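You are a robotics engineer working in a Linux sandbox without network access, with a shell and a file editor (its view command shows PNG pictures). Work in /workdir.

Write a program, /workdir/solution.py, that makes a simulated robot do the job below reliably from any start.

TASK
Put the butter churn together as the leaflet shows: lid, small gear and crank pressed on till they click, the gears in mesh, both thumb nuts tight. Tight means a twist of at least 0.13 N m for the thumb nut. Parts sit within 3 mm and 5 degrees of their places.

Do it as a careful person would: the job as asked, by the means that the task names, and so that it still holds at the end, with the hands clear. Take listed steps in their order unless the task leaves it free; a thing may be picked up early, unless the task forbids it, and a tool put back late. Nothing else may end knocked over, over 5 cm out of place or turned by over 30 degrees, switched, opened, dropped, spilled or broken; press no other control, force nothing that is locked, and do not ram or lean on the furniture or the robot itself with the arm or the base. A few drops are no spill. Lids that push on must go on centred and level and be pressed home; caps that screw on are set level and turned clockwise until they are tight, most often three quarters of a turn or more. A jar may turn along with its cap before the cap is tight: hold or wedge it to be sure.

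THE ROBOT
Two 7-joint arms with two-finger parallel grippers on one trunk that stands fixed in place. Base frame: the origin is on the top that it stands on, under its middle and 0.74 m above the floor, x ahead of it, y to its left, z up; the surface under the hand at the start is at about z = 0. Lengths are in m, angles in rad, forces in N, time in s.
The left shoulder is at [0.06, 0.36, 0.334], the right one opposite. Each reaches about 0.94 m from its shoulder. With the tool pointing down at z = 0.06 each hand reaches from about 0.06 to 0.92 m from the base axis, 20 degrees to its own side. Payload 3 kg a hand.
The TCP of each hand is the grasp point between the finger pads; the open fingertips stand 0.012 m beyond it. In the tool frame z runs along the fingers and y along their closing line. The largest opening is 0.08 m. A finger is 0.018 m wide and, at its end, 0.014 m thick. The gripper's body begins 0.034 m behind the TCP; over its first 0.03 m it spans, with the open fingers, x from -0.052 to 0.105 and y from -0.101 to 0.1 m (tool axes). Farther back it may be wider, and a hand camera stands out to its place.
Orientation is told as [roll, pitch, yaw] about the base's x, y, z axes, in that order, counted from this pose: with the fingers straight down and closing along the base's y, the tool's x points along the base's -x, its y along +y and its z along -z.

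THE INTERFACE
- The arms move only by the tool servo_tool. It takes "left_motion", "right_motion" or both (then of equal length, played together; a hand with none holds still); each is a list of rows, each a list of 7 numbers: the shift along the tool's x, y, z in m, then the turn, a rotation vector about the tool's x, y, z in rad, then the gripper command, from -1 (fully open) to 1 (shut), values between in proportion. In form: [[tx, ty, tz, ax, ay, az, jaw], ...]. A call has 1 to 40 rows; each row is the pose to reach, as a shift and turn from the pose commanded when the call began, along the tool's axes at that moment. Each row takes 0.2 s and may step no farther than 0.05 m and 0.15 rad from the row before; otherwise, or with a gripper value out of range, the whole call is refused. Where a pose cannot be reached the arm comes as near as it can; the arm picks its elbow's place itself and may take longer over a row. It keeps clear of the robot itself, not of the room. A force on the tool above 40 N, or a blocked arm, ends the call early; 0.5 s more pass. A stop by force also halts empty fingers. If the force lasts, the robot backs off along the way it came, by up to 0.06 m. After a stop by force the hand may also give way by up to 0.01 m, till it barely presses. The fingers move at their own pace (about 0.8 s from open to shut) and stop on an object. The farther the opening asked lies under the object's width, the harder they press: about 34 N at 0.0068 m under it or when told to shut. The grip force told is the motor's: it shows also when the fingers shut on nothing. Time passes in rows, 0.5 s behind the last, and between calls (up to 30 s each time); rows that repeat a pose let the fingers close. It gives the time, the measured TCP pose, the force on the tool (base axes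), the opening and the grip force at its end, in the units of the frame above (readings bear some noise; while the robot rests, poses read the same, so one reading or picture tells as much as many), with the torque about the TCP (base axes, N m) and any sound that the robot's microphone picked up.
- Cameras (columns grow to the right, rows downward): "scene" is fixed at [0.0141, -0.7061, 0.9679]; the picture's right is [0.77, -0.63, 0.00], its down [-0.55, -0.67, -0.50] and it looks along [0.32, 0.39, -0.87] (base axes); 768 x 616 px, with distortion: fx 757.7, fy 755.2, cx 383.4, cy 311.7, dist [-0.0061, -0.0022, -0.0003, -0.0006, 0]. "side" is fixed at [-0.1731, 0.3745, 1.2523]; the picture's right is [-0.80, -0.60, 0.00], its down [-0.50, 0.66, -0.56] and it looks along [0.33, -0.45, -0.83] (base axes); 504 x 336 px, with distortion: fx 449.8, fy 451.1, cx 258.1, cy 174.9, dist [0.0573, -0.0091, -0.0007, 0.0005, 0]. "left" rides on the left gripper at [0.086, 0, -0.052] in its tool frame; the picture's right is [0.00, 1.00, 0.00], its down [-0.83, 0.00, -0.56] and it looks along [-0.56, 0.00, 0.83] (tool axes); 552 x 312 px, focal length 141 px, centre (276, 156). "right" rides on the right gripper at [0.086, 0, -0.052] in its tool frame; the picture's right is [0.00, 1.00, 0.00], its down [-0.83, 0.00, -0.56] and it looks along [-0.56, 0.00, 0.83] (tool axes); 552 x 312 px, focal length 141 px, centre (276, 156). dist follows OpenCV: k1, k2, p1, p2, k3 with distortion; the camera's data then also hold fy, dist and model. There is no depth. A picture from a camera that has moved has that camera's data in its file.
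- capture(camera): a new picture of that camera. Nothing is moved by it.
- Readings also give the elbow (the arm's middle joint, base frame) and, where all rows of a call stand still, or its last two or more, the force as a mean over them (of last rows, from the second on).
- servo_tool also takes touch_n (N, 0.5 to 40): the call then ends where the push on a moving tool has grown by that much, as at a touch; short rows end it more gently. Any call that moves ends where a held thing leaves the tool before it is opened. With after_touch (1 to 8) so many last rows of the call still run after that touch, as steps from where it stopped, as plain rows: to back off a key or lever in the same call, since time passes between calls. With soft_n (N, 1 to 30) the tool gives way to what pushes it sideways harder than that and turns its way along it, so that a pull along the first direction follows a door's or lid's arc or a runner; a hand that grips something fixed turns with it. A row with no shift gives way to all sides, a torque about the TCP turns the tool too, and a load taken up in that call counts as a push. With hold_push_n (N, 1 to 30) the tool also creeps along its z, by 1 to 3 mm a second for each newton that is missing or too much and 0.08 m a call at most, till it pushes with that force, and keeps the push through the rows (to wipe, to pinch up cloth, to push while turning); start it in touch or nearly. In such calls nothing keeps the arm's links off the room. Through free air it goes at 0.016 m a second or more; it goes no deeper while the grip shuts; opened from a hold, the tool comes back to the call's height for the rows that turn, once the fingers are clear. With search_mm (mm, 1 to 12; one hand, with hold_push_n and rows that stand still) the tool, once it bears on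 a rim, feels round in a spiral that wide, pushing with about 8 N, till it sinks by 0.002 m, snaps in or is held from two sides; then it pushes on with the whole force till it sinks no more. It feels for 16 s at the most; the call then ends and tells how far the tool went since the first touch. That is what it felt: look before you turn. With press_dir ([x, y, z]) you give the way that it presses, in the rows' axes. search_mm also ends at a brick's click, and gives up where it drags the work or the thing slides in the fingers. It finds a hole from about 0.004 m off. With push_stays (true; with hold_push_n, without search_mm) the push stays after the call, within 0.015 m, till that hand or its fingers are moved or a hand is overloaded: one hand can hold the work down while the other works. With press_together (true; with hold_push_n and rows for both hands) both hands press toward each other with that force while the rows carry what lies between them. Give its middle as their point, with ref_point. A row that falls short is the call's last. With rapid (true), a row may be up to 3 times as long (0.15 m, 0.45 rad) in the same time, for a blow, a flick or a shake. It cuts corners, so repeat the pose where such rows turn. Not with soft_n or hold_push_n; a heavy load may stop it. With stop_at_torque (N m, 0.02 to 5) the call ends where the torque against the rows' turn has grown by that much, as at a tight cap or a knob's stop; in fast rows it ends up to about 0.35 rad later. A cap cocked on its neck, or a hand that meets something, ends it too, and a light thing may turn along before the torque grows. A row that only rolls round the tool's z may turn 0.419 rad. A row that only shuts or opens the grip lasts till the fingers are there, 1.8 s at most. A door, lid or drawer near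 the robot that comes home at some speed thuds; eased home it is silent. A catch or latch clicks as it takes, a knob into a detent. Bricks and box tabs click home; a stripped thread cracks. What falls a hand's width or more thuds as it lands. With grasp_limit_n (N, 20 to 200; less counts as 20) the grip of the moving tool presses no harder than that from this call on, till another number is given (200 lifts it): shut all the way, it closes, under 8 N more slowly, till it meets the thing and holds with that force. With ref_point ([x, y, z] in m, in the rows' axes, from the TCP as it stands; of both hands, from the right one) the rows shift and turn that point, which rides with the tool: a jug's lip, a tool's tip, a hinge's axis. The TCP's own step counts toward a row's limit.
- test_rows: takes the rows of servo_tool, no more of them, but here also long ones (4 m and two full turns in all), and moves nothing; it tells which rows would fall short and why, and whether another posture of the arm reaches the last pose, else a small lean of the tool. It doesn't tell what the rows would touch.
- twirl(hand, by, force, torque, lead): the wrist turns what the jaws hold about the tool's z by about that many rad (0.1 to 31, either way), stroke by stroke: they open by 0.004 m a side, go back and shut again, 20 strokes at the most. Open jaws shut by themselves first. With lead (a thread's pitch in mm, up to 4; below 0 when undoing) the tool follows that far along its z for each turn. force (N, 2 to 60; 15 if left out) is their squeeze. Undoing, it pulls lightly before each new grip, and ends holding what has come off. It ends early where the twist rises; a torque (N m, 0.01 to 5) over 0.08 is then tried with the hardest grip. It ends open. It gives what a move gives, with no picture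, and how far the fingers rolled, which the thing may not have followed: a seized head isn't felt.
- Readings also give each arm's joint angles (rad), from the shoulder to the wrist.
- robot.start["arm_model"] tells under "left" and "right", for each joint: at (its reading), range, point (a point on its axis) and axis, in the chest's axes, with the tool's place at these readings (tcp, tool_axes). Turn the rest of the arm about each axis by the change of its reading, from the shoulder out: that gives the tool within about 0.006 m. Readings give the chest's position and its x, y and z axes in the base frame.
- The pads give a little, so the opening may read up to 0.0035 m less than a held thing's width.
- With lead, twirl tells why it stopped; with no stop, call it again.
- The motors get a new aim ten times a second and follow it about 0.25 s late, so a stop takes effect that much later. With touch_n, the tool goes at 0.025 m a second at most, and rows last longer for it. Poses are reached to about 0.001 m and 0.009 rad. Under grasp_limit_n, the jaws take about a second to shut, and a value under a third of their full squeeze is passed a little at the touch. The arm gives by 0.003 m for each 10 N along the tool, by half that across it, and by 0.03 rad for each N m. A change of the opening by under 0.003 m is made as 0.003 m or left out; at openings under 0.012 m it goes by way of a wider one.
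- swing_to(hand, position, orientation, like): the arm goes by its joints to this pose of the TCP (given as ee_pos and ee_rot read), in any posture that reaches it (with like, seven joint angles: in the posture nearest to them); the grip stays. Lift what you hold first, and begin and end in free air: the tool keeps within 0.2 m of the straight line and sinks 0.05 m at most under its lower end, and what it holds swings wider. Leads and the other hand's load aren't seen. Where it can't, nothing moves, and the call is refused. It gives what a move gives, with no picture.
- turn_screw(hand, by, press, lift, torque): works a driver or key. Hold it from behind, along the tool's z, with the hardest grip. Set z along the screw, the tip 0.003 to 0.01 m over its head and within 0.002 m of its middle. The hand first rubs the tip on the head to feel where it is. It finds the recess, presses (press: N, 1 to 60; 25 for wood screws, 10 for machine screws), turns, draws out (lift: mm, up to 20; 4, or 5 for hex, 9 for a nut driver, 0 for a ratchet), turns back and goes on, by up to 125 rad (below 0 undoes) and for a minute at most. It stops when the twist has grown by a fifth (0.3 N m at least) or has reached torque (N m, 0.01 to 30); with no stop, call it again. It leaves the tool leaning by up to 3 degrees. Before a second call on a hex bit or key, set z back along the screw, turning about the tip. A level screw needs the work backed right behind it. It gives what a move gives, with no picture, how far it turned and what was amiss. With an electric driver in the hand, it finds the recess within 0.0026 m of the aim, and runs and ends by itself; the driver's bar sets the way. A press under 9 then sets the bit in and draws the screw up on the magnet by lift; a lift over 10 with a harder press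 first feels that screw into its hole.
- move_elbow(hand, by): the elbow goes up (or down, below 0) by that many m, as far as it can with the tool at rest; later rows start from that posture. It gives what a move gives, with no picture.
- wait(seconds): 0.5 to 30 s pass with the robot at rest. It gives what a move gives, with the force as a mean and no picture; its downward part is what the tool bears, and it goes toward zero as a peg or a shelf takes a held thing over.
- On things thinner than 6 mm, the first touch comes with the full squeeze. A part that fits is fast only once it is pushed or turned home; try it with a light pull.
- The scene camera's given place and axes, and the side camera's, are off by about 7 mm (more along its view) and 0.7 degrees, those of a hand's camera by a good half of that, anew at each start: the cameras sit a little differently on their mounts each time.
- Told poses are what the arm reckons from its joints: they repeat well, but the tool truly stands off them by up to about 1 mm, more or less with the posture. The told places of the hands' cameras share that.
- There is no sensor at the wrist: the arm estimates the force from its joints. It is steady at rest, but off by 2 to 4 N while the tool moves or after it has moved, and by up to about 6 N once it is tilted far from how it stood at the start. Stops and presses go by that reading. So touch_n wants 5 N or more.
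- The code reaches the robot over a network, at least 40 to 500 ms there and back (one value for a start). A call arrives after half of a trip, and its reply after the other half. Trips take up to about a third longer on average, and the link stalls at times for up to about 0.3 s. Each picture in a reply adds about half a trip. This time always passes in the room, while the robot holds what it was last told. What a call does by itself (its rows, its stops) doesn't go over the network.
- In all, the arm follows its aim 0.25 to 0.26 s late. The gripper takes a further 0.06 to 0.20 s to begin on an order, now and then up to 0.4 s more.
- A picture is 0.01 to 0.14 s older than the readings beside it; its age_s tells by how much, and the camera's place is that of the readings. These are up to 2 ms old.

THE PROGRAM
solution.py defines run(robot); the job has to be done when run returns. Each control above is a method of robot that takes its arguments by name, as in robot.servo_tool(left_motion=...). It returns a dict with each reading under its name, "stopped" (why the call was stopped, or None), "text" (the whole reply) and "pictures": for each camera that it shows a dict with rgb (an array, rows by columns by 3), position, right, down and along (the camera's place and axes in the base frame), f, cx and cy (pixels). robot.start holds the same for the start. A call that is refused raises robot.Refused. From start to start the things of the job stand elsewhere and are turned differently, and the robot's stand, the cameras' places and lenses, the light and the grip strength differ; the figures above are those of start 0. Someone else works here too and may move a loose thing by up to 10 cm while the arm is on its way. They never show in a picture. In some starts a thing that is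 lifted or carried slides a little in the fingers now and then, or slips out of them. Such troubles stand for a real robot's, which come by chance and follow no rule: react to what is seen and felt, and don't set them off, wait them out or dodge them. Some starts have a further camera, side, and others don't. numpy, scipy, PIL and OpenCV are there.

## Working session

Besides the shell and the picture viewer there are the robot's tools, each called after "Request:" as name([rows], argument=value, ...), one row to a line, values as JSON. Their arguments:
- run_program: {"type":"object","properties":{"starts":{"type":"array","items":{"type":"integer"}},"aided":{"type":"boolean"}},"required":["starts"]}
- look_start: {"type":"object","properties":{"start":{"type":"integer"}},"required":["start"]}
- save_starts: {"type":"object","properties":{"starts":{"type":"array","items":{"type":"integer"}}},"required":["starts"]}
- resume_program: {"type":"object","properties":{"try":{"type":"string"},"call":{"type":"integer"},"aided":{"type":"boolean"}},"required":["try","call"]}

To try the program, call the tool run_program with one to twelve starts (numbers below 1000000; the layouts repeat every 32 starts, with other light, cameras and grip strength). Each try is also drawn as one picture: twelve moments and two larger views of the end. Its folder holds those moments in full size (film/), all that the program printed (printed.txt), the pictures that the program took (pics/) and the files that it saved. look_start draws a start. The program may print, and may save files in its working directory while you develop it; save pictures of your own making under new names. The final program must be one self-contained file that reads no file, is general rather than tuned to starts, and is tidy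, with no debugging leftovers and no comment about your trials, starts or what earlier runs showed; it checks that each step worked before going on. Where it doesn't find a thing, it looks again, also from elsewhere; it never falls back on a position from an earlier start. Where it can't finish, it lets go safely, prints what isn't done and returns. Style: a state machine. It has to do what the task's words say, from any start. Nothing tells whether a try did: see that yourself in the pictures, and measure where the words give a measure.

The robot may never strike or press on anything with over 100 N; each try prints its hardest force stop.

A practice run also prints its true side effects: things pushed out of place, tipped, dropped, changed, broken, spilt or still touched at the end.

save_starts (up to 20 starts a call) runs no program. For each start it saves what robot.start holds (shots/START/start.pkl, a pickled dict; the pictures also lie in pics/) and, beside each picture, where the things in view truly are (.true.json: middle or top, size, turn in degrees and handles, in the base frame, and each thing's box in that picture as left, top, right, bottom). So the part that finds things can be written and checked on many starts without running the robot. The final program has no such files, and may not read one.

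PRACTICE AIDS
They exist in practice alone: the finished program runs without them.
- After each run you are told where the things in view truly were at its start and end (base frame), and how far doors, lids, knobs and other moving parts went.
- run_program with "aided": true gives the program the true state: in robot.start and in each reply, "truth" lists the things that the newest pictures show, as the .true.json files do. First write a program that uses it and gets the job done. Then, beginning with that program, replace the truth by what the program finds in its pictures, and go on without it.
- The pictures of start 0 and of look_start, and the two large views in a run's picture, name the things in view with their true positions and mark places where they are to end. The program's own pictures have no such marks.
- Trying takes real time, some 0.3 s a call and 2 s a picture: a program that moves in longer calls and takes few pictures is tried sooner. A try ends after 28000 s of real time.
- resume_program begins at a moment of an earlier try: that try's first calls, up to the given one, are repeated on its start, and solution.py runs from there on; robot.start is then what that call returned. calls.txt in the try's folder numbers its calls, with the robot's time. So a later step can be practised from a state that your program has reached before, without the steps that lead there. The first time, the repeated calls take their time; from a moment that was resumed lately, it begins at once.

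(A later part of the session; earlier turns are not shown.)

```bash
cd /workdir && ls && wc -l src/*.py dev/*.py && cat src/a_head.py src/b_shapes.py
```

```text
dev
pics
runs
shots
solution.py
src
start0
    83 src/a_head.py
   213 src/b_shapes.py
   107 src/c_kin.py
    97 src/d_arm.py
   158 src/e_room.py
   174 src/f_plan.py
     8 dev/aid.py
    52 dev/ba.py
    18 dev/cam.py
    21 dev/col.py
    23 dev/ex1.py
    46 dev/ex10.py
    28 dev/ex11.py
    27 dev/ex12.py
    27 dev/ex2.py
    28 dev/ex3.py
    38 dev/ex4.py
    22 dev/ex5.py
    19 dev/ex6.py
    29 dev/ex7.py
    35 dev/ex8.py
    40 dev/ex9.py
    23 dev/fing.py
   108 dev/fing2.py
    19 dev/fitmast.py
    42 dev/fitmast2.py
    34 dev/fitmast3.py
    20 dev/kin.py
    25 dev/lay.py
    78 dev/lib0.py
    11 dev/load.py
    26 dev/meas.py
    21 dev/meas2.py
     9 dev/meas3.py
    17 dev/mont.py
    22 dev/ov.py
    69 dev/plantest.py
    10 dev/t1.py
    38 dev/t2.py
    15 dev/t3.py
    15 dev/t4.py
    23 dev/t5.py
    32 dev/tab.py
    27 dev/tab2.py
    20 dev/tab3.py
     8 dev/truth.py
  2005 total
"""Puts the butter churn together with two arms, from what their cameras show.

Lengths are in metres, angles in radians, poses are 4 x 4 matrices in the base frame.
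The tables of shapes are written in millimetres.
"""
from dataclasses import dataclass, replace
from enum import Enum, auto

import cv2
import numpy as np
from scipy.optimize import least_squares
from scipy.sparse.csgraph import dijkstra
from scipy.spatial.distance import cdist
from scipy.spatial.transform import Rotation

MM = 1e-3
DEG = np.pi / 180


class Trouble(Exception):
    """A step did not work out; the state machine decides what to do about it."""


# ---------------------------------------------------------------- poses

def shift(x=0.0, y=0.0, z=0.0):
    pose = np.eye(4)
    pose[:3, 3] = x, y, z
    return pose


def turn(x=0.0, y=0.0, z=0.0):
    pose = np.eye(4)
    pose[:3, :3] = cv2.Rodrigues(np.array([x, y, z], float))[0]
    return pose


def inverse(pose):
    return np.linalg.inv(pose)


def apply(pose, points):
    return np.asarray(points) @ pose[:3, :3].T + pose[:3, 3]


def rotvec(pose):
    return Rotation.from_matrix(pose[..., :3, :3]).as_rotvec()


def heading(pose):
    return np.arctan2(pose[1, 0], pose[0, 0])


def wrap(angle):
    return (angle + np.pi) % (2 * np.pi) - np.pi


def length(vectors):
    return np.linalg.norm(vectors, axis=-1)


def unit(vectors):
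    return vectors / np.maximum(length(vectors), 1e-12)[..., None]


def grid(*axes):
    return np.stack(np.meshgrid(*axes, indexing="ij"), -1).reshape(-1, len(axes))


def beads(start, end, radius, count):
    """A row of spheres (x, y, z, radius)."""
    return np.c_[np.linspace(start, end, count), np.full(count, radius)]


DOWN = turn(y=np.pi)
ROUND = np.arange(0, 360, 15) * DEG


def pointing(x, y, z, yaw, lean=0.0):
    """The tool's pose, fingers down; a lean above zero raises the hand's camera."""
    return shift(x, y, z) @ turn(z=yaw) @ turn(y=lean) @ DOWN


# ---------------------------------------------------------------- shapes

def _outside(*excess):
    """Signed distance from how far a point exceeds each of a solid's bounds."""
    excess = np.stack(excess)
    return np.sqrt((np.maximum(excess, 0) ** 2).sum(0)) + np.minimum(excess.max(0), 0)


def _slab(origin, rays, low, high):
    """Where rays enter and leave the space between two bounds."""
    rays = np.where(np.abs(rays) < 1e-9, 1e-9, rays)
    first, second = (low - origin) / rays, (high - origin) / rays
    return np.minimum(first, second), np.maximum(first, second)


def _line(start, end, step):
    """Points along an edge, each with the edge's direction."""
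    start, end = np.asarray(start), np.asarray(end)
    count = int(length(end - start) / step) + 1
    shares = (np.arange(count)[:, None] + 0.5) / count
    return np.c_[start + shares * (end - start), np.tile(unit(end - start), (count, 1))]


class Round:
    """An upright cylinder. Its edges that show are named by b(ottom), s(ides) and t(op)."""

    def __init__(self, radius, bottom, top, colour=None, edges="bst", x=0.0, y=0.0):
        self.radius, self.colour, self.edges = radius * MM, colour, edges
        self.middle = np.array([x, y]) * MM
        self.low = np.r_[self.middle - self.radius, bottom * MM]
        self.high = np.r_[self.middle + self.radius, top * MM]

    def distance(self, p):
        return _outside(length(p[..., :2] - self.middle) - self.radius,
                        np.maximum(self.low[2] - p[..., 2], p[..., 2] - self.high[2]))

    def hit(self, origin, rays):
        start = origin[:2] - self.middle
        speed = (rays[:, :2] ** 2).sum(1) + 1e-12
        nearest = -(rays[:, :2] @ start) / speed
        half = nearest ** 2 - (start @ start - self.radius ** 2) / speed
        enter, leave = _slab(origin[2], rays[:, 2], self.low[2], self.high[2])
        enter = np.maximum(enter, nearest - np.sqrt(np.abs(half)))
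        leave = np.minimum(leave, nearest + np.sqrt(np.abs(half)))
        return np.where((half > 0) & (enter < leave) & (enter > 0), enter, np.inf)

    def outline(self, eye, step):
        angles = np.linspace(0, 2 * np.pi, int(2 * np.pi * self.radius / step) + 4, endpoint=False)
        cos, sin = np.cos(angles), np.sin(angles)
        ring = self.middle + self.radius * np.c_[cos, sin]
        rows = [np.c_[ring, 0 * cos + z, -sin, cos, 0 * cos]
                for z, name in ((self.low[2], "b"), (self.high[2], "t")) if name in self.edges]
        x, y = eye[:2] - self.middle
        if "s" in self.edges and np.hypot(x, y) > self.radius:
            for angle in np.arctan2(y, x) + np.array([-1, 1]) * np.arccos(self.radius / np.hypot(x, y)):
                foot = self.middle + self.radius * np.array([np.cos(angle), np.sin(angle)])
                rows.append(_line([*foot, self.low[2]], [*foot, self.high[2]], step))
        return rows


class Block:
    """A box along its part's axes. Its edges that show are named as a cylinder's."""

    def __init__(self, xs, ys, zs, colour=None, edges="bst"):
        self.low, self.high = np.array([xs, ys, zs]).T * MM
        self.colour, self.edges = colour, edges

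    def distance(self, p):
        return _outside(*np.moveaxis(np.maximum(self.low - p, p - self.high), -1, 0))

    def hit(self, origin, rays):
        enter, leave = _slab(origin, rays, self.low, self.high)
        enter = enter.max(1)
        return np.where((enter < leave.min(1)) & (enter > 0), enter, np.inf)

    def outline(self, eye, step):
        (x0, y0, z0), (x1, y1, z1) = self.low, self.high
        corners = [(x0, y0), (x1, y0), (x1, y1), (x0, y1)]
        return [_line(start, end, step) for a, b in zip(corners, corners[1:] + corners[:1])
                for name, start, end in (("b", (*a, z0), (*b, z0)), ("s", (*a, z0), (*a, z1)),
                                         ("t", (*a, z1), (*b, z1))) if name in self.edges]


class Balls:
    """A set of spheres (x, y, z, radius)."""

    def __init__(self, spheres):
        self.centres, self.radii = spheres[:, :3], spheres[:, 3]
        self.low = (self.centres - self.radii[:, None]).min(0)
        self.high = (self.centres + self.radii[:, None]).max(0)

    def distance(self, p):
        return (cdist(p, self.centres) - self.radii).min(1)

    def hit(self, origin, rays):
        offsets = self.centres - origin
        nearest = rays @ offsets.T
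        half = nearest ** 2 - (offsets ** 2).sum(1) + self.radii ** 2
        enter = nearest - np.sqrt(np.abs(half))
        return np.where((half > 0) & (enter > 0), enter, np.inf).min(1)


class Shape:
    """Solids that move together."""

    def __init__(self, *solids):
        self.solids = solids
        self.bounds = Block(*np.c_[np.min([s.low for s in solids], 0), np.max([s.high for s in solids], 0)] / MM)

    def distance(self, pose, points, limit=np.inf):
        """How far the points are from it; beyond the limit, a lower bound will do."""
        local = apply(inverse(pose), points)
        distances = self.bounds.distance(local)
        near = distances < limit
        if near.any():
            distances[near] = np.min([solid.distance(local[near]) for solid in self.solids], 0)
        return distances

    def hit(self, pose, origin, rays):
        """How far rays of unit length go before they meet it."""
        origin, rays = apply(inverse(pose), origin), rays @ pose[:3, :3]
        return np.min([solid.hit(origin, rays) for solid in self.solids], 0)

    def spheres(self):
        """Spheres that cover it roughly."""
        size = self.bounds.high - self.bounds.low
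        counts = np.ceil(size / max(0.02, size.max() / 5))
        centres = self.bounds.low + (grid(*map(np.arange, counts)) + 0.5) * size / counts
        radius = 0.6 * (size / counts).max()
        centres = centres[self.distance(np.eye(4), centres) < radius]
        return np.c_[centres, np.full(len(centres), radius)]


# ---------------------------------------------------------------- the parts and their places

@dataclass
class Grip:
    """Where the middle of the pads goes, and the closing line; without one, any way round the part's axis."""
    point: tuple
    width: float
    across: tuple = None
    fits: bool = True


class Kind(Shape):
    """A part: its solids, its grips, and the poses in which it can lie on the table (upright first)."""

    def __init__(self, name, solids, grips=(), rests=(np.eye(4),), symmetry=0):
        super().__init__(*solids)
        self.name, self.grips, self.rests = name, grips, rests
        self.symmetry = symmetry
        self.middle = np.r_[(self.bounds.low + self.bounds.high)[:2] / 2, 0]


def _post(radius, bottom, top, colour, edges="bst", ys=0.0):
    return [Round(radius, bottom, top, colour, edges, x, ys) for x in (-42, 42)]


LEAFLET = Kind("leaflet", [Block((-210, 210), (-3, 3), (0, 328), "pale"), Block((-210, 210), (0, 70), (60, 290))],
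               rests=[shift(y=-0.0965) @ turn(x=-36 * DEG)], symmetry=1)
JAR = Kind("jar", [Round(58, 0, 125, "glass"), Round(54, 8, 125, edges="t")])
PADDLE = Kind("paddle", [Block((-51.5, 51.5), (-3, 3), (0, 62), "wood"), Block((-3, 3), (-51.5, 51.5), (0, 62), "wood"),
                         Round(4, 62, 148, "steel", "st")],
              [Grip((0, 0, 133), 8)], symmetry=4)
LID = Kind("lid", [Round(61, 8, 13, "pale", "t"), Round(54, 0, 8, edges=""), Round(11.5, 13, 24, "brass"),
                   Round(8, 13, 25, "brass", y=36), Round(3, 25, 44, "steel", "st", y=36), *_post(3, 13, 68, "steel", "st")],
           [Grip((0, 0, 21.7), 23)], symmetry=1)
SMALL_GEAR = Kind("small gear", [Round(12.5, 0, 8, "brass"), Round(7.5, 8, 16, "brass"), Round(4.2, 8, 16, edges="t")],
                  [Grip((0, 0, 16), 15)])
LARGE_GEAR = Kind("large gear", [Round(24.5, 0, 8, "red"), Round(9, 8, 20, "red", "s"), Round(9, 20, 48, "steel"),
                                 Round(5, 48, 57, "steel")],
                  [Grip((0, 0, 39), 18)])
SLEEVE = Kind("sleeve", [Round(8, 0, 32, "black"), Round(4, 0, 32, edges="t")], [Grip((0, 0, 29), 15.8)])
BRIDGE = Kind("bridge", [Block((-54, 54), (-11, 11), (0, 9), "green"), Block((-16, 16), (11, 52), (0, 9), "green"),
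                         Round(12.5, 0, 9, edges="t", y=36), Round(9.5, 0, 9, edges="t", y=36), *_post(6, 0, 9, None, "t")],
              [Grip((0, 20.5, 8.7), 63, (0, 1, 0)), Grip((0, 26, 8.7), 32, (1, 0, 0))], symmetry=1)
NUT = Kind("thumb nut", [Round(12.4, 0, 13, "brass"), Round(3.3, 0, 13, edges="t")], [Grip((0, 0, 10.2), 24.5)])
CRANK = Kind("crank", [Round(9.5, 0, 16, "steel"), Block((0, 64), (-7, 7), (0, 4), "steel"),
                       Round(6.5, 4, 18, "wood", "s", 57.5), Round(10.5, 18, 37, "wood", "s", 57.5)],
             [Grip((0, 0, 10.7), 19, (0, 1, 0)), Grip((57.5, 0, 28), 21.6, (1, 0, 0), fits=False)],
             rests=[np.eye(4), shift(z=0.0094) @ turn(x=81 * DEG), shift(z=0.0094) @ turn(x=-81 * DEG)], symmetry=1)


@dataclass
class Step:
    """A step of the leaflet: the part's foot in the churn's frame, and its height where the part first meets the churn."""
    kind: Kind
    seat: tuple
    entry: float
    clicks: bool = False

    def pose(self):
        return shift(*np.array(self.seat) * MM)


STEPS = [Step(PADDLE, (0, 0, 8), 125), Step(LID, (0, 0, 117), 156, True), Step(SMALL_GEAR, (0, 0, 143), 156, True),
         Step(LARGE_GEAR, (0, 36, 142), 161), Step(SLEEVE, (42, 0, 130), 185), Step(SLEEVE, (-42, 0, 130), 185),
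         Step(BRIDGE, (0, 0, 162), 199), Step(NUT, (42, 0, 171), 185), Step(NUT, (-42, 0, 171), 185),
         Step(CRANK, (0, 36, 190), 199, True)]


@dataclass(eq=False)
class Thing:
    """A shape at a place, and the room that the arms leave round it."""
    kind: Shape
    pose: np.ndarray
    margin: float = 0.006

    @property
    def upright(self):
        return self.pose[2, 2] > 0.99
```

```bash
cd /workdir && cat src/c_kin.py src/d_arm.py
```

```text
# ---------------------------------------------------------------- the robot's body

def hand_spheres(opening):
    """Spheres that fill the gripper, in the tool's frame; the fingers come first."""
    half = opening / MM / 2
    fingers = [beads((-3, side * (half + y), z), (3, side * (half + y), z), radius, 2)
               for side in (-1, 1) for y, z, radius in ((7, 5, 7), (8, -5, 7), (14, -16, 9), (16, -27, 9))]
    body = [beads((x, -91, -44), (x, 91, -44), 10, 14) for x in (-11, 11)]
    body += [beads((0, -77, -62), (0, 77, -62), 26, 7), beads((0, -72, -82), (0, 72, -82), 31, 5),
             beads((-34, 0, -63), (-34, 0, -85), 21, 2), beads((93, 0, -63), (93, 0, -63), 27, 1),
             beads((40, 0, -98), (68, 0, -80), 14, 2), beads((-58, 0, -125), (-58, 0, -125), 33, 1),
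             beads((0, 0, -135), (0, 0, -240), 50, 4)]
    return np.vstack(fingers + body) * MM


FINGER_SPHERES = 16
PAD_MIDDLE = 4.8 * MM
MAST = Shape(Balls(MM * np.vstack([
    beads((0, 0, 15), (0, 0, 40), 50, 2), beads((-95, 0, 75), (58, 0, 75), 32, 7), beads((0, 0, 90), (-170, 0, 620), 28, 18),
    beads((-170, 0, 620), (-170, 0, 780), 35, 5), beads((-170, 0, 820), (-90, 0, 820), 70, 2)])))
PEDESTAL = Shape(Round(82, 0, 90), Round(62, 90, 400), Block((-155, 0), (-97, 97), (0, 60)), Round(70, 0, 120, x=-45))


class Chain:
    """Forward and inverse kinematics of one arm, for many postures at once."""

    NEAR_SPHERES = 13

    def __init__(self, model, chest):
        self.rest = np.array(model["at"])
        self.axes = unit(np.array(model["axis"]))
        self.points = np.array(model["point"]) + chest
        self.low, self.high = np.array(model["range"]).T
        self.tcp = shift(*(np.array(model["tcp"]) + chest))
        self.tcp[:3, :3] = Rotation.from_matrix(np.array(model["tool_axes"]).T).as_matrix()
        self.foot = shift(*self.points[0, :2])
        self.sense = np.sign(self.axes[0, 2])
        shoulder, upper, elbow, wrist = self.points[[1, 2, 3, 4]]
        forearm = self.axes[4] * ((wrist - elbow) @ self.axes[4])
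        across = self.axes[[1, 3, 5]]
        rows = [(1, beads(shoulder - 0.07 * across[0], shoulder + 0.07 * across[0], 0.062, 3)),
                (1, beads(0.7 * shoulder + 0.3 * upper, 0.2 * shoulder + 0.8 * upper, 0.062, 4)),
                (2, beads(elbow - 0.06 * across[1], elbow + 0.06 * across[1], 0.06, 3)),
                (3, beads(wrist - 0.8 * forearm, wrist - 0.55 * forearm, 0.062, 3)),
                (4, beads(wrist - 0.4 * forearm + 0.06 * across[2], wrist + 0.075 * across[2], 0.052, 4)),
                (5, beads(wrist, wrist, 0.06, 1))]
        self.link_of = np.concatenate([[link] * len(spheres) for link, spheres in rows])
        self.link_spheres = np.vstack([spheres for _, spheres in rows])

    def links(self, postures):
        """How each link has moved from its place in the model: postures x 7 x 4 x 4."""
        angles = np.atleast_2d(postures) - self.rest
        steps = np.tile(np.eye(4), angles.shape + (1, 1))
        turns = Rotation.from_rotvec((angles[..., None] * self.axes).reshape(-1, 3)).as_matrix()
        steps[..., :3, :3] = turns.reshape(-1, 7, 3, 3)
        steps[..., :3, 3] = self.points - np.einsum("nkij,kj->nki", steps[..., :3, :3], self.points)
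        for k in range(1, 7):
            steps[:, k] = steps[:, k - 1] @ steps[:, k]
        return steps

    def tool(self, postures):
        return self.links(postures)[:, 6] @ self.tcp

    def spheres(self, postures, carried):
        """Centres and radii of the links' spheres, then of those carried in the tool's frame."""
        rest = np.vstack([self.link_spheres[:, :3], apply(self.tcp, carried[:, :3])])
        moves = self.links(postures)[:, np.r_[self.link_of, [6] * len(carried)]]
        centres = np.einsum("nkij,kj->nki", moves[..., :3, :3], rest) + moves[..., :3, 3]
        return centres, np.r_[self.link_spheres[:, 3], carried[:, 3]]

    def guess(self, targets, swivel):
        """Elbow-up postures that point the arm at the targets."""
        flange = targets[:, :3, 3] - 0.2 * targets[:, :3, 2] - self.foot[:3, 3]
        bearing = np.arctan2(flange[:, 1], flange[:, 0])
        far = np.clip((np.hypot(flange[:, 0], flange[:, 1]) - 0.3) / 0.45, 0, 1)
        roll = wrap(np.arctan2(-targets[:, 0, 1], targets[:, 1, 1]) - bearing)
        zero = np.zeros(len(targets))
        return np.stack([self.sense * bearing - swivel, far - 0.2, zero + swivel, 2.8 - 1.7 * far, zero,
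                         0.6 + 0.4 * far, -self.sense * roll], axis=1)

    def solve(self, targets, postures):
        """Postures near the given ones, with the same third joint, that reach the targets; and which do."""
        postures = np.array(np.broadcast_to(postures, (len(targets), 7)))
        free = [0, 1, 3, 4, 5, 6]
        for _ in range(14):
            links = self.links(postures)
            tool = links[:, 6] @ self.tcp
            error = np.c_[targets[:, :3, 3] - tool[:, :3, 3],
                          0.25 * rotvec(targets[:, :3, :3] @ tool[:, :3, :3].transpose(0, 2, 1))]
            if np.abs(error).max() < 1e-4:
                break
            axes = np.einsum("nkij,kj->nki", links[..., :3, :3], self.axes)
            points = np.einsum("nkij,kj->nki", links[..., :3, :3], self.points) + links[..., :3, 3]
            jacobian = np.concatenate([np.cross(axes, tool[:, None, :3, 3] - points), 0.25 * axes], 2)[:, free]
            step = np.linalg.solve(jacobian @ jacobian.transpose(0, 2, 1) + 3e-4 * np.eye(6),
                                   jacobian @ error[..., None])[..., 0]
            postures[:, free] += step / np.maximum(1, np.abs(step).max(1, keepdims=True) / 0.6)
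            postures[:, :6] = np.clip(postures[:, :6], self.low[:6], self.high[:6])
        middle = (self.low[6] + self.high[6]) / 2
        postures[:, 6] = middle + wrap(postures[:, 6] - middle)
        return postures, length(error) < 1e-3

    def slack(self, postures):
        """How far the joint nearest to its end is from it."""
        return np.minimum(postures - self.low, self.high - postures).min(-1)


# ---------------------------------------------------------------- moving one arm

class Arm:
    """One arm's readings and its plain motions. An opening of zero tells the fingers to shut."""

    GIVE = 0.3 * MM

    def __init__(self, robot, name):
        self.robot, self.name = robot, name
        self.chain = Chain(robot.start["arm_model"][name], np.array(robot.start["chest position"]))
        self.opening = 0.08
        self.load = self.hold = self.grip = None
        self.mount = np.eye(4)
        self.sounds = ""
        self.note(robot.start)
        self.parked = self.posture

    def note(self, reply):
        self.pose = shift(*reply[f"{self.name}_ee_pos"])
        self.pose[:3, :3] = Rotation.from_euler("xyz", reply[f"{self.name}_ee_rot"]).as_matrix() @ DOWN[:3, :3]
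        self.posture = np.array(reply[f"{self.name}_joint angles"])
        self.gap = reply[f"{self.name}_finger_gap"]
        self.push = reply[f"{self.name}_wrist_force"][2]
        self.twist = reply[f"{self.name}_moment"][2]
        self.sounds += " ".join(line for line in reply["text"].splitlines() if line.startswith("heard"))

    def holds(self):
        return self.load is not None and abs(self.gap - self.grip.width * MM) < 3 * MM

    def check(self, reply, may_stop=False):
        """Takes the readings, and tells whether the call ended early."""
        self.note(reply)
        if self.load is not None and not self.holds():
            raise Trouble(f"the {self.load.kind.name} is no longer held as it was taken")
        if reply["stopped"] and not may_stop:
            raise Trouble(reply["stopped"])
        return bool(reply["stopped"])

    def play(self, rows, **options):
        """Rows of a shift, a turn and, if it is to change, the opening."""
        motion = []
        for row in rows:
            self.opening = row[6] if len(row) > 6 else self.opening
            motion.append([float(value) for value in (*row[:6], np.clip(1 - self.opening / 0.04, -1, 1))])
        return self.check(self.robot.servo_tool(**{f"{self.name}_motion": motion}, **options), bool(options))

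    def rows_to(self, target, pace=0.045):
        step = inverse(self.pose) @ target
        row = np.r_[step[:3, 3], rotvec(step)]
        count = min(int(max(length(row[:3]) / pace, length(row[3:]) / 0.14)) + 1, 39)
        return [row * (k + 1) / count for k in range(count)]

    def miss(self, target):
        step = inverse(self.pose) @ target
        return max(length(step[:3, 3]), 0.06 * length(rotvec(step)))

    def move(self, target):
        self.play(self.rows_to(target))
        if self.miss(target) > 0.015:
            raise Trouble(f"the {self.name} arm fell short")

    def settle(self, target):
        """Moves till the hand stands still at the very pose."""
        for _ in range(3):
            rows = self.rows_to(target, 0.03)
            self.play(rows + rows[-1:])
            if self.miss(target) < 0.6 * MM:
                return
        if self.miss(target) > 2 * MM:
            raise Trouble(f"the {self.name} arm fell short")

    def probe(self, target, force, pace):
        """Moves gently, and tells whether it touched something on the way."""
        return self.play(self.rows_to(target, pace), touch_n=force)

    def relax(self):
        """Takes back the push that a pressing call leaves."""
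        if self.push > 4:
            self.play([np.r_[-self.GIVE * self.push * -self.pose[2, :3], 0, 0, 0]])

    def open(self, opening):
        self.load = None
        self.play([(0, 0, 0, 0, 0, 0, opening)])

    def shut(self):
        self.play([(0, 0, 0, 0, 0, 0, 0.0)])

    def swing(self, posture):
        """Goes by the joints, in stretches short enough to keep to the straight way between postures."""
        count = int(np.abs(posture - self.posture)[:6].max() / 1.2) + 1
        for goal in np.linspace(self.posture, posture, count + 1)[1:]:
            pose = self.chain.tool(goal)[0]
            angles = Rotation.from_matrix((pose @ DOWN)[:3, :3]).as_euler("xyz")
            self.check(self.robot.swing_to(hand=self.name, position=pose[:3, 3].tolist(),
                                           orientation=angles.tolist(), like=goal.tolist()))
```

```bash
cd /workdir && cat src/e_room.py src/f_plan.py
```

```text
# ---------------------------------------------------------------- the room, and ways through it

@dataclass
class Lane:
    """A clear way straight down to a pose of the tool, from the posture at its top."""
    arm: Arm
    pose: np.ndarray
    top: np.ndarray
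    posture: np.ndarray
    cost: float
    index: int


class Room:
    """What stands where. An arm's way is planned with the other arm parked."""

    LEVERS = np.array([0.7, 0.7, 0.4, 0.5, 0.25, 0.3, 0.13])
    TRAVEL_MARGIN = 0.012

    def __init__(self, arms):
        self.arms = arms
        self.table = None
        self.walls = []
        self.floor = 0.0
        self.things = []
        self.churn = None
        self.fitted = []

    def loose(self, kind=None):
        return [thing for thing in self.things
                if thing not in self.fitted and thing.kind is not LEAFLET and kind in (None, thing.kind)]

    def move_churn(self, pose):
        for thing in self.fitted:
            thing.pose = pose @ inverse(self.churn) @ thing.pose
        self.churn = pose

    @staticmethod
    def body(arm, posture, opening, margin=0.0):
        centres, radii = arm.chain.spheres(posture, hand_spheres(opening))
        return Thing(Shape(Balls(np.c_[centres[0], radii])), np.eye(4), margin)

    def fixtures(self):
        return [Thing(MAST, np.eye(4), 0.009)] + [Thing(PEDESTAL, arm.chain.foot, 0.038) for arm in self.arms]

    def clearance(self, arm, postures, opening, loaded=False):
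        """How much room each posture leaves beyond all margins."""
        carried = hand_spheres(opening)
        if loaded:
            spheres = arm.load.kind.spheres()
            carried = np.vstack([carried, np.c_[apply(arm.hold, spheres[:, :3]), spheres[:, 3]]])
        centres, radii = arm.chain.spheres(postures, carried)
        links = len(arm.chain.link_spheres)
        room = centres[..., 2] - self.floor - 0.008
        room[:, links:links + FINGER_SPHERES] += 0.008
        room[:, :Chain.NEAR_SPHERES] = np.inf
        for normal, offset in self.walls:
            room = np.minimum(room, offset - centres @ normal)
        other = self.arms[1 - self.arms.index(arm)]
        for thing in self.things + self.fixtures() + [self.body(other, other.parked, 0.08, 0.038)]:
            own = thing.pose is arm.chain.foot
            part = np.s_[:, Chain.NEAR_SPHERES if own else 0:]
            margin = 0.016 if own else thing.margin
            distances = thing.kind.distance(thing.pose, centres[part], radii[part[1]] + margin + 0.03)
            room[part] = np.minimum(room[part], distances - margin)
        return (room - radii).min(1)

    def lanes(self, arm, poses, opening, need, height, swivel=0.0):
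        """The lanes to those poses that are clear for the needed rise; they go up to the height if they can."""
        poses = np.array(poses)
        postures = arm.chain.guess(poses, swivel)
        tops, room, slack = poses.copy(), np.full(len(poses), 0.015), np.full(len(poses), 0.5)
        usable, rising = np.ones(len(poses), bool), np.arange(len(poses))
        most = max(need, height - poses[0, 2, 3])
        for rise in np.unique(np.r_[np.arange(0, need, 0.022), np.arange(need, most - 0.02, 0.04), need, most]):
            if not len(rising):
                break
            targets = shift(z=rise) @ poses[rising]
            found, good = arm.chain.solve(targets, postures[rising])
            good &= arm.chain.slack(found) > 0.07
            left = np.full(len(rising), -1.0)
            if good.any():
                left[good] = self.clearance(arm, found[good], opening)
            good &= left > 0
            usable[rising[~good]] &= rise > need
            rising = rising[good]
            postures[rising], tops[rising] = found[good], targets[good]
            room[rising] = np.minimum(room[rising], left[good] + (0.004 if rise == 0 else 0))
            slack[rising] = np.minimum(slack[rising], arm.chain.slack(found[good]))
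        costs = (0.15 * np.abs(postures - arm.posture).max(1) - 100 * room - 2 * slack + abs(swivel)
                 + 8 * np.maximum(height - tops[:, 2, 3], 0))
        return [Lane(arm, poses[k], tops[k], postures[k], costs[k], k) for k in np.flatnonzero(usable)]

    def clear_between(self, arm, start, goal):
        """Whether a swing keeps its distance; near an end, as much distance as that end has will do."""
        span = np.abs(goal - start) @ self.LEVERS
        shares = np.linspace(0, 1, int(span / 0.035) + 3)
        room = self.clearance(arm, start + shares[:, None] * (goal - start), arm.gap, arm.load is not None)
        wanted = np.minimum(room[0] + 0.05 * span * shares, room[-1] + 0.05 * span * (1 - shares)) - 0.003
        return np.all(room > np.minimum(wanted, self.TRAVEL_MARGIN))

    def waypoints(self, arm, start, goal):
        """Postures that a swing may go by: above its ends, and high up all round the shoulder."""
        x, y = arm.chain.foot[:2, 3]
        poses = np.array([pointing(x + r * np.cos(a), y + r * np.sin(a), z, a)
                          for a, r, z in grid(ROUND[::2], (0.3, 0.48), (0.36, 0.5))])
        postures, good = arm.chain.solve(poses, arm.chain.guess(poses, 0.0))
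        found = [np.c_[postures[good, :6], np.full(good.sum(), roll)] for roll in (start[6], goal[6])]
        for end in (start, goal):
            outward = unit(arm.chain.tool(end)[0, :2, 3] - (x, y))
            poses = np.array([shift(*outward * out, up) @ arm.chain.tool(end)[0]
                              for out, up in grid((-0.12, 0, 0.12), (0.0, 0.08, 0.18))])
            postures, good = arm.chain.solve(poses, end)
            found.append(postures[good])
        found = np.vstack(found)
        found = found[arm.chain.slack(found) > 0.05]
        return found[self.clearance(arm, found, arm.gap, arm.load is not None) > self.TRAVEL_MARGIN]

    def route(self, arm, goal):
        """The postures of a short clear way to the goal."""
        if self.clear_between(arm, arm.posture, goal):
            return [goal]
        nodes = np.vstack([arm.posture, goal, self.waypoints(arm, arm.posture, goal)])
        costs = 0.3 + (np.abs(nodes[:, None] - nodes) @ self.LEVERS) ** 1.3
        costs[0, 1] = costs[1, 0] = 0
        cleared = set()
        for _ in range(200):
            before = dijkstra(costs, indices=1, return_predecessors=True)[1]
            if before[0] < 0:
                break
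            path = [0]
            while path[-1] != 1:
                path.append(before[path[-1]])
            for a, b in zip(path, path[1:]):
                if (a, b) not in cleared and not self.clear_between(arm, nodes[a], nodes[b]):
                    costs[a, b] = costs[b, a] = 0
                    break
                cleared.add((a, b))
            else:
                return list(nodes[path[1:]])
        raise Trouble(f"no clear way for the {arm.name} arm")

    def parking(self, arm):
        """A posture high up and out of the other arm's way."""
        x, y = arm.chain.foot[:2, 3]
        poses = np.array([pointing(x + r * np.cos(a), y + r * np.sin(a), z, a + roll)
                          for a, r, z, roll in grid(ROUND, (0.3, 0.42), (0.5, 0.62), (0, np.pi / 2))])
        postures, good = arm.chain.solve(poses, arm.chain.guess(poses, 0.0))
        good &= self.table.kind.distance(self.table.pose, poses[:, :3, 3] * (1, 1, 0)) < 0.1
        postures = postures[good & (arm.chain.slack(postures) > 0.3)]
        postures = postures[self.clearance(arm, postures, 0.08) > 0.02]
        if not len(postures):
            return arm.posture
        centres, _ = arm.chain.spheres(postures, hand_spheres(0.08)[::8])
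        crowding = np.exp(-length(centres - (0.35, 0.0, 0.3)) / 0.15).sum(1)
        return postures[crowding.argmin()]


# ---------------------------------------------------------------- choosing grasps

SPARE = 12 * MM
HOVER = 0.055
LOOK_RISE = 0.016
TRAVEL_HEIGHT = 0.25


@dataclass
class Pick:
    thing: Thing
    grip: Grip
    lean: float
    lane: Lane

    @property
    def hold(self):
        return inverse(self.lane.pose) @ self.thing.pose


def grasp_pose(thing, grip, yaw, lean):
    """The tool's pose for a grip; a leaning hand stands higher, so that its fingertips go no lower."""
    x, y, z = apply(thing.pose, np.array(grip.point) * MM)
    z = max(z, 9 * MM) + (7.2 * np.cos(lean) + 9.6 * abs(np.sin(lean)) - 7.2) * MM
    return pointing(x, y, z, yaw, lean) @ shift(z=-PAD_MIDDLE)


def grasp_yaws(thing, grip):
    if grip.across is None and abs(thing.pose[2, 2]) > 0.9:
        return ROUND
    line = np.cross(thing.pose[:3, 2], (0, 0, 1)) if grip.across is None else thing.pose[:3, :3] @ grip.across
    return np.arctan2(line[1], line[0]) + np.array([-90, 90]) * DEG if abs(line[2]) < 0.2 else []


class Planner:
    """Finds an arm and a grasp that put a part in its place, or else set it down where that can be done."""

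    def __init__(self, room):
        self.room = room

    def picks(self, arm, thing, leans, swivel=0.0):
        """The grasps that the arm can take, best first."""
        found = []
        margin, thing.margin = thing.margin, 0.5 * MM
        for grip in thing.kind.grips:
            choices = [(yaw, lean) for yaw in grasp_yaws(thing, grip) for lean in leans]
            if choices:
                poses = [grasp_pose(thing, grip, *choice) for choice in choices]
                height = TRAVEL_HEIGHT + grip.point[2] * MM / 2
                for lane in self.room.lanes(arm, poses, grip.width * MM + SPARE, HOVER, height, swivel):
                    lane.cost += 2 * abs(choices[lane.index][1])
                    found.append(Pick(thing, grip, choices[lane.index][1], lane))
        thing.margin = margin
        return sorted(found, key=lambda pick: pick.lane.cost)

    def seats(self, step):
        """The poses in which the step's part may go on, each with a cost."""
        seat = self.room.churn @ step.pose()
        if step.kind is BRIDGE:
            return [(seat, 0.0)]
        if step.kind is not LID:
            return [(seat @ turn(z=angle), 0.0) for angle in ROUND]
        away = min((seat[:2, 3] - thing.pose[:2, 3] for thing in self.room.fixtures()), key=length)
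        pin = np.arctan2(away[1], away[0]) - np.pi / 2
        weight = 4.0 if length(away) < 0.3 else 0.5
        return [(shift(*seat[:3, 3]) @ turn(z=pin + angle), weight * abs(np.sin(angle)) + weight / 4 * (np.cos(angle) < 0))
                for angle in ROUND]

    def fitting(self, arm, step, grip, hold):
        """The best lane for putting the held part on, and how far the hand can roll clockwise there."""
        seats, costs = zip(*self.seats(step))
        need = (step.entry - step.seat[2]) * MM + LOOK_RISE
        poses = np.array(seats) @ inverse(hold)
        height = TRAVEL_HEIGHT + grip.point[2] * MM
        for swivel in (0.0, 0.5, -0.5):
            lanes = self.room.lanes(arm, poses, grip.width * MM + SPARE, need, height, swivel)
            by_index = {lane.index: lane for lane in lanes}
            options = []
            for lane in lanes:
                last = lane
                while step.kind is NUT and (following := by_index.get((last.index - 1) % len(ROUND))):
                    if abs(following.posture[6] - last.posture[6]) > 1 or following is lane:
                        break
                    last = following
                sweep = abs(last.posture[6] - lane.posture[6])
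                if step.kind is not NUT or sweep > 0.7:
                    lane.cost += costs[lane.index] + (12 / sweep if sweep else 0)
                    options.append((lane, sweep))
            if options:
                return min(options, key=lambda option: option[0].cost)
        return None, 0.0

    def direct(self, step, thing, arms):
        """The best pick, with its cost, after which the part can go straight to its place."""
        options = []
        for arm in arms if thing.upright else ():
            picks = [pick for pick in self.picks(arm, thing, [0.0]) if pick.grip.fits]
            for pick in picks[:1] if picks and picks[0].grip.across is None else picks:
                lane, _ = self.fitting(arm, step, pick.grip, pick.hold)
                if lane:
                    options.append((pick.lane.cost + lane.cost, pick))
        return min(options, key=lambda option: option[0], default=(np.inf, None))

    def spots(self, arm, near):
        """Free places on the table within the arm's easy reach, best first."""
        table = self.room.table
        size = table.kind.bounds.high - 0.1
        spots = apply(table.pose, grid(np.arange(-size[0], size[0], 0.02), np.arange(-size[1], size[1], 0.02), [0.0]))
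        free = np.full(len(spots), 0.11)
        for thing in self.room.things + self.room.fixtures():
            tall = apply(thing.pose, thing.kind.bounds.high)[2] > 0.05
            free = np.minimum(free, thing.kind.distance(thing.pose, spots + (0, 0, 0.01), 0.2) + (0 if tall else 0.02))
        reach = [np.abs(length(spots - other.chain.foot[:3, 3]) - 0.52) for other in (arm, *near)]
        costs = 0.3 * np.maximum(np.max(reach, 0) - 0.1, 0) + 2 * np.maximum(np.max(reach, 0) - 0.2, 0) - free
        while costs.min() < np.inf:
            best = costs.argmin()
            yield spots[best], free[best]
            costs[length(spots - spots[best]) < 0.07] = np.inf

    def staging(self, arm, step, kind, grip, hold):
        """A lane for standing the held part up where it can be taken for its step."""
        upright = inverse(hold)[:3, 2] @ (0, 0, -1)
        lean = np.arccos(np.clip(upright, -1, 1))
        tips = [0.0] if lean < 45 * DEG else np.array([0, 10, -10, 20, -20]) * DEG
        level = shift(z=PAD_MIDDLE + 0.0)
        fitters = [other for other in self.room.arms if self.can_fit(other, step)]
        footprint = length(np.maximum(kind.bounds.high, -kind.bounds.low)[:2])
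        for fitter in sorted(fitters, key=lambda other: other is not arm):
            for (spot, free), _ in zip(self.spots(arm, [fitter]), range(8)):
                if free < min(footprint, 0.065) + 0.025:
                    continue
                choices = [(shift(*spot) @ turn(z=yaw) @ shift(*-kind.middle), tip) for yaw in ROUND for tip in tips]
                poses = [stand @ inverse(hold) @ level @ turn(y=tip) @ inverse(level) for stand, tip in choices]
                lanes = self.room.lanes(arm, poses, grip.width * MM + SPARE, HOVER, TRAVEL_HEIGHT)
                lanes.sort(key=lambda lane: lane.cost + 6 * abs(choices[lane.index][1]))
                for lane in lanes[:1 if kind.symmetry == 0 else 5]:
                    thing = Thing(kind, choices[lane.index][0])
                    self.room.things.append(thing)
                    _, pick = self.direct(step, thing, [fitter])
                    self.room.things.remove(thing)
                    if pick:
                        return lane, thing.pose
        return None, None

    def can_fit(self, arm, step):
        thing = Thing(step.kind, np.eye(4))
        return any(self.fitting(arm, step, grip, inverse(grasp_pose(thing, grip, yaw, 0.0)))[0]
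                   for grip in step.kind.grips if grip.fits for yaw in grasp_yaws(thing, grip)[::12 if grip.across is None else 1])

    def choose(self, step, things):
        """A pick for the step, and whether the part goes straight to its place after it."""
        _, pick = min((self.direct(step, thing, self.room.arms) for thing in things), key=lambda option: option[0])
        if pick:
            return pick, True
        for swivel in (0.0, 0.6, -0.6):
            picks = [pick for thing in things for arm in self.room.arms
                     for pick in self.picks(arm, thing, np.arange(-30, 61, 15) * DEG, swivel)]
            picks.sort(key=lambda pick: pick.lane.cost + self.final_lean(pick))
            for pick in picks[:6]:
                self.room.things.remove(pick.thing)
                lane, _ = self.staging(pick.lane.arm, step, pick.thing.kind, pick.grip, pick.hold)
                self.room.things.append(pick.thing)
                if lane:
                    return pick, False
        raise Trouble(f"no arm can take the {step.kind.name}")

    @staticmethod
    def final_lean(pick):
        """A cost for how the hand will lean once the part stands upright."""
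        up = pick.hold[:3, 2]
        lean = np.arctan2(up[0], -up[2])
        return 12 * max(lean - 55 * DEG, -20 * DEG - lean, 0)
```

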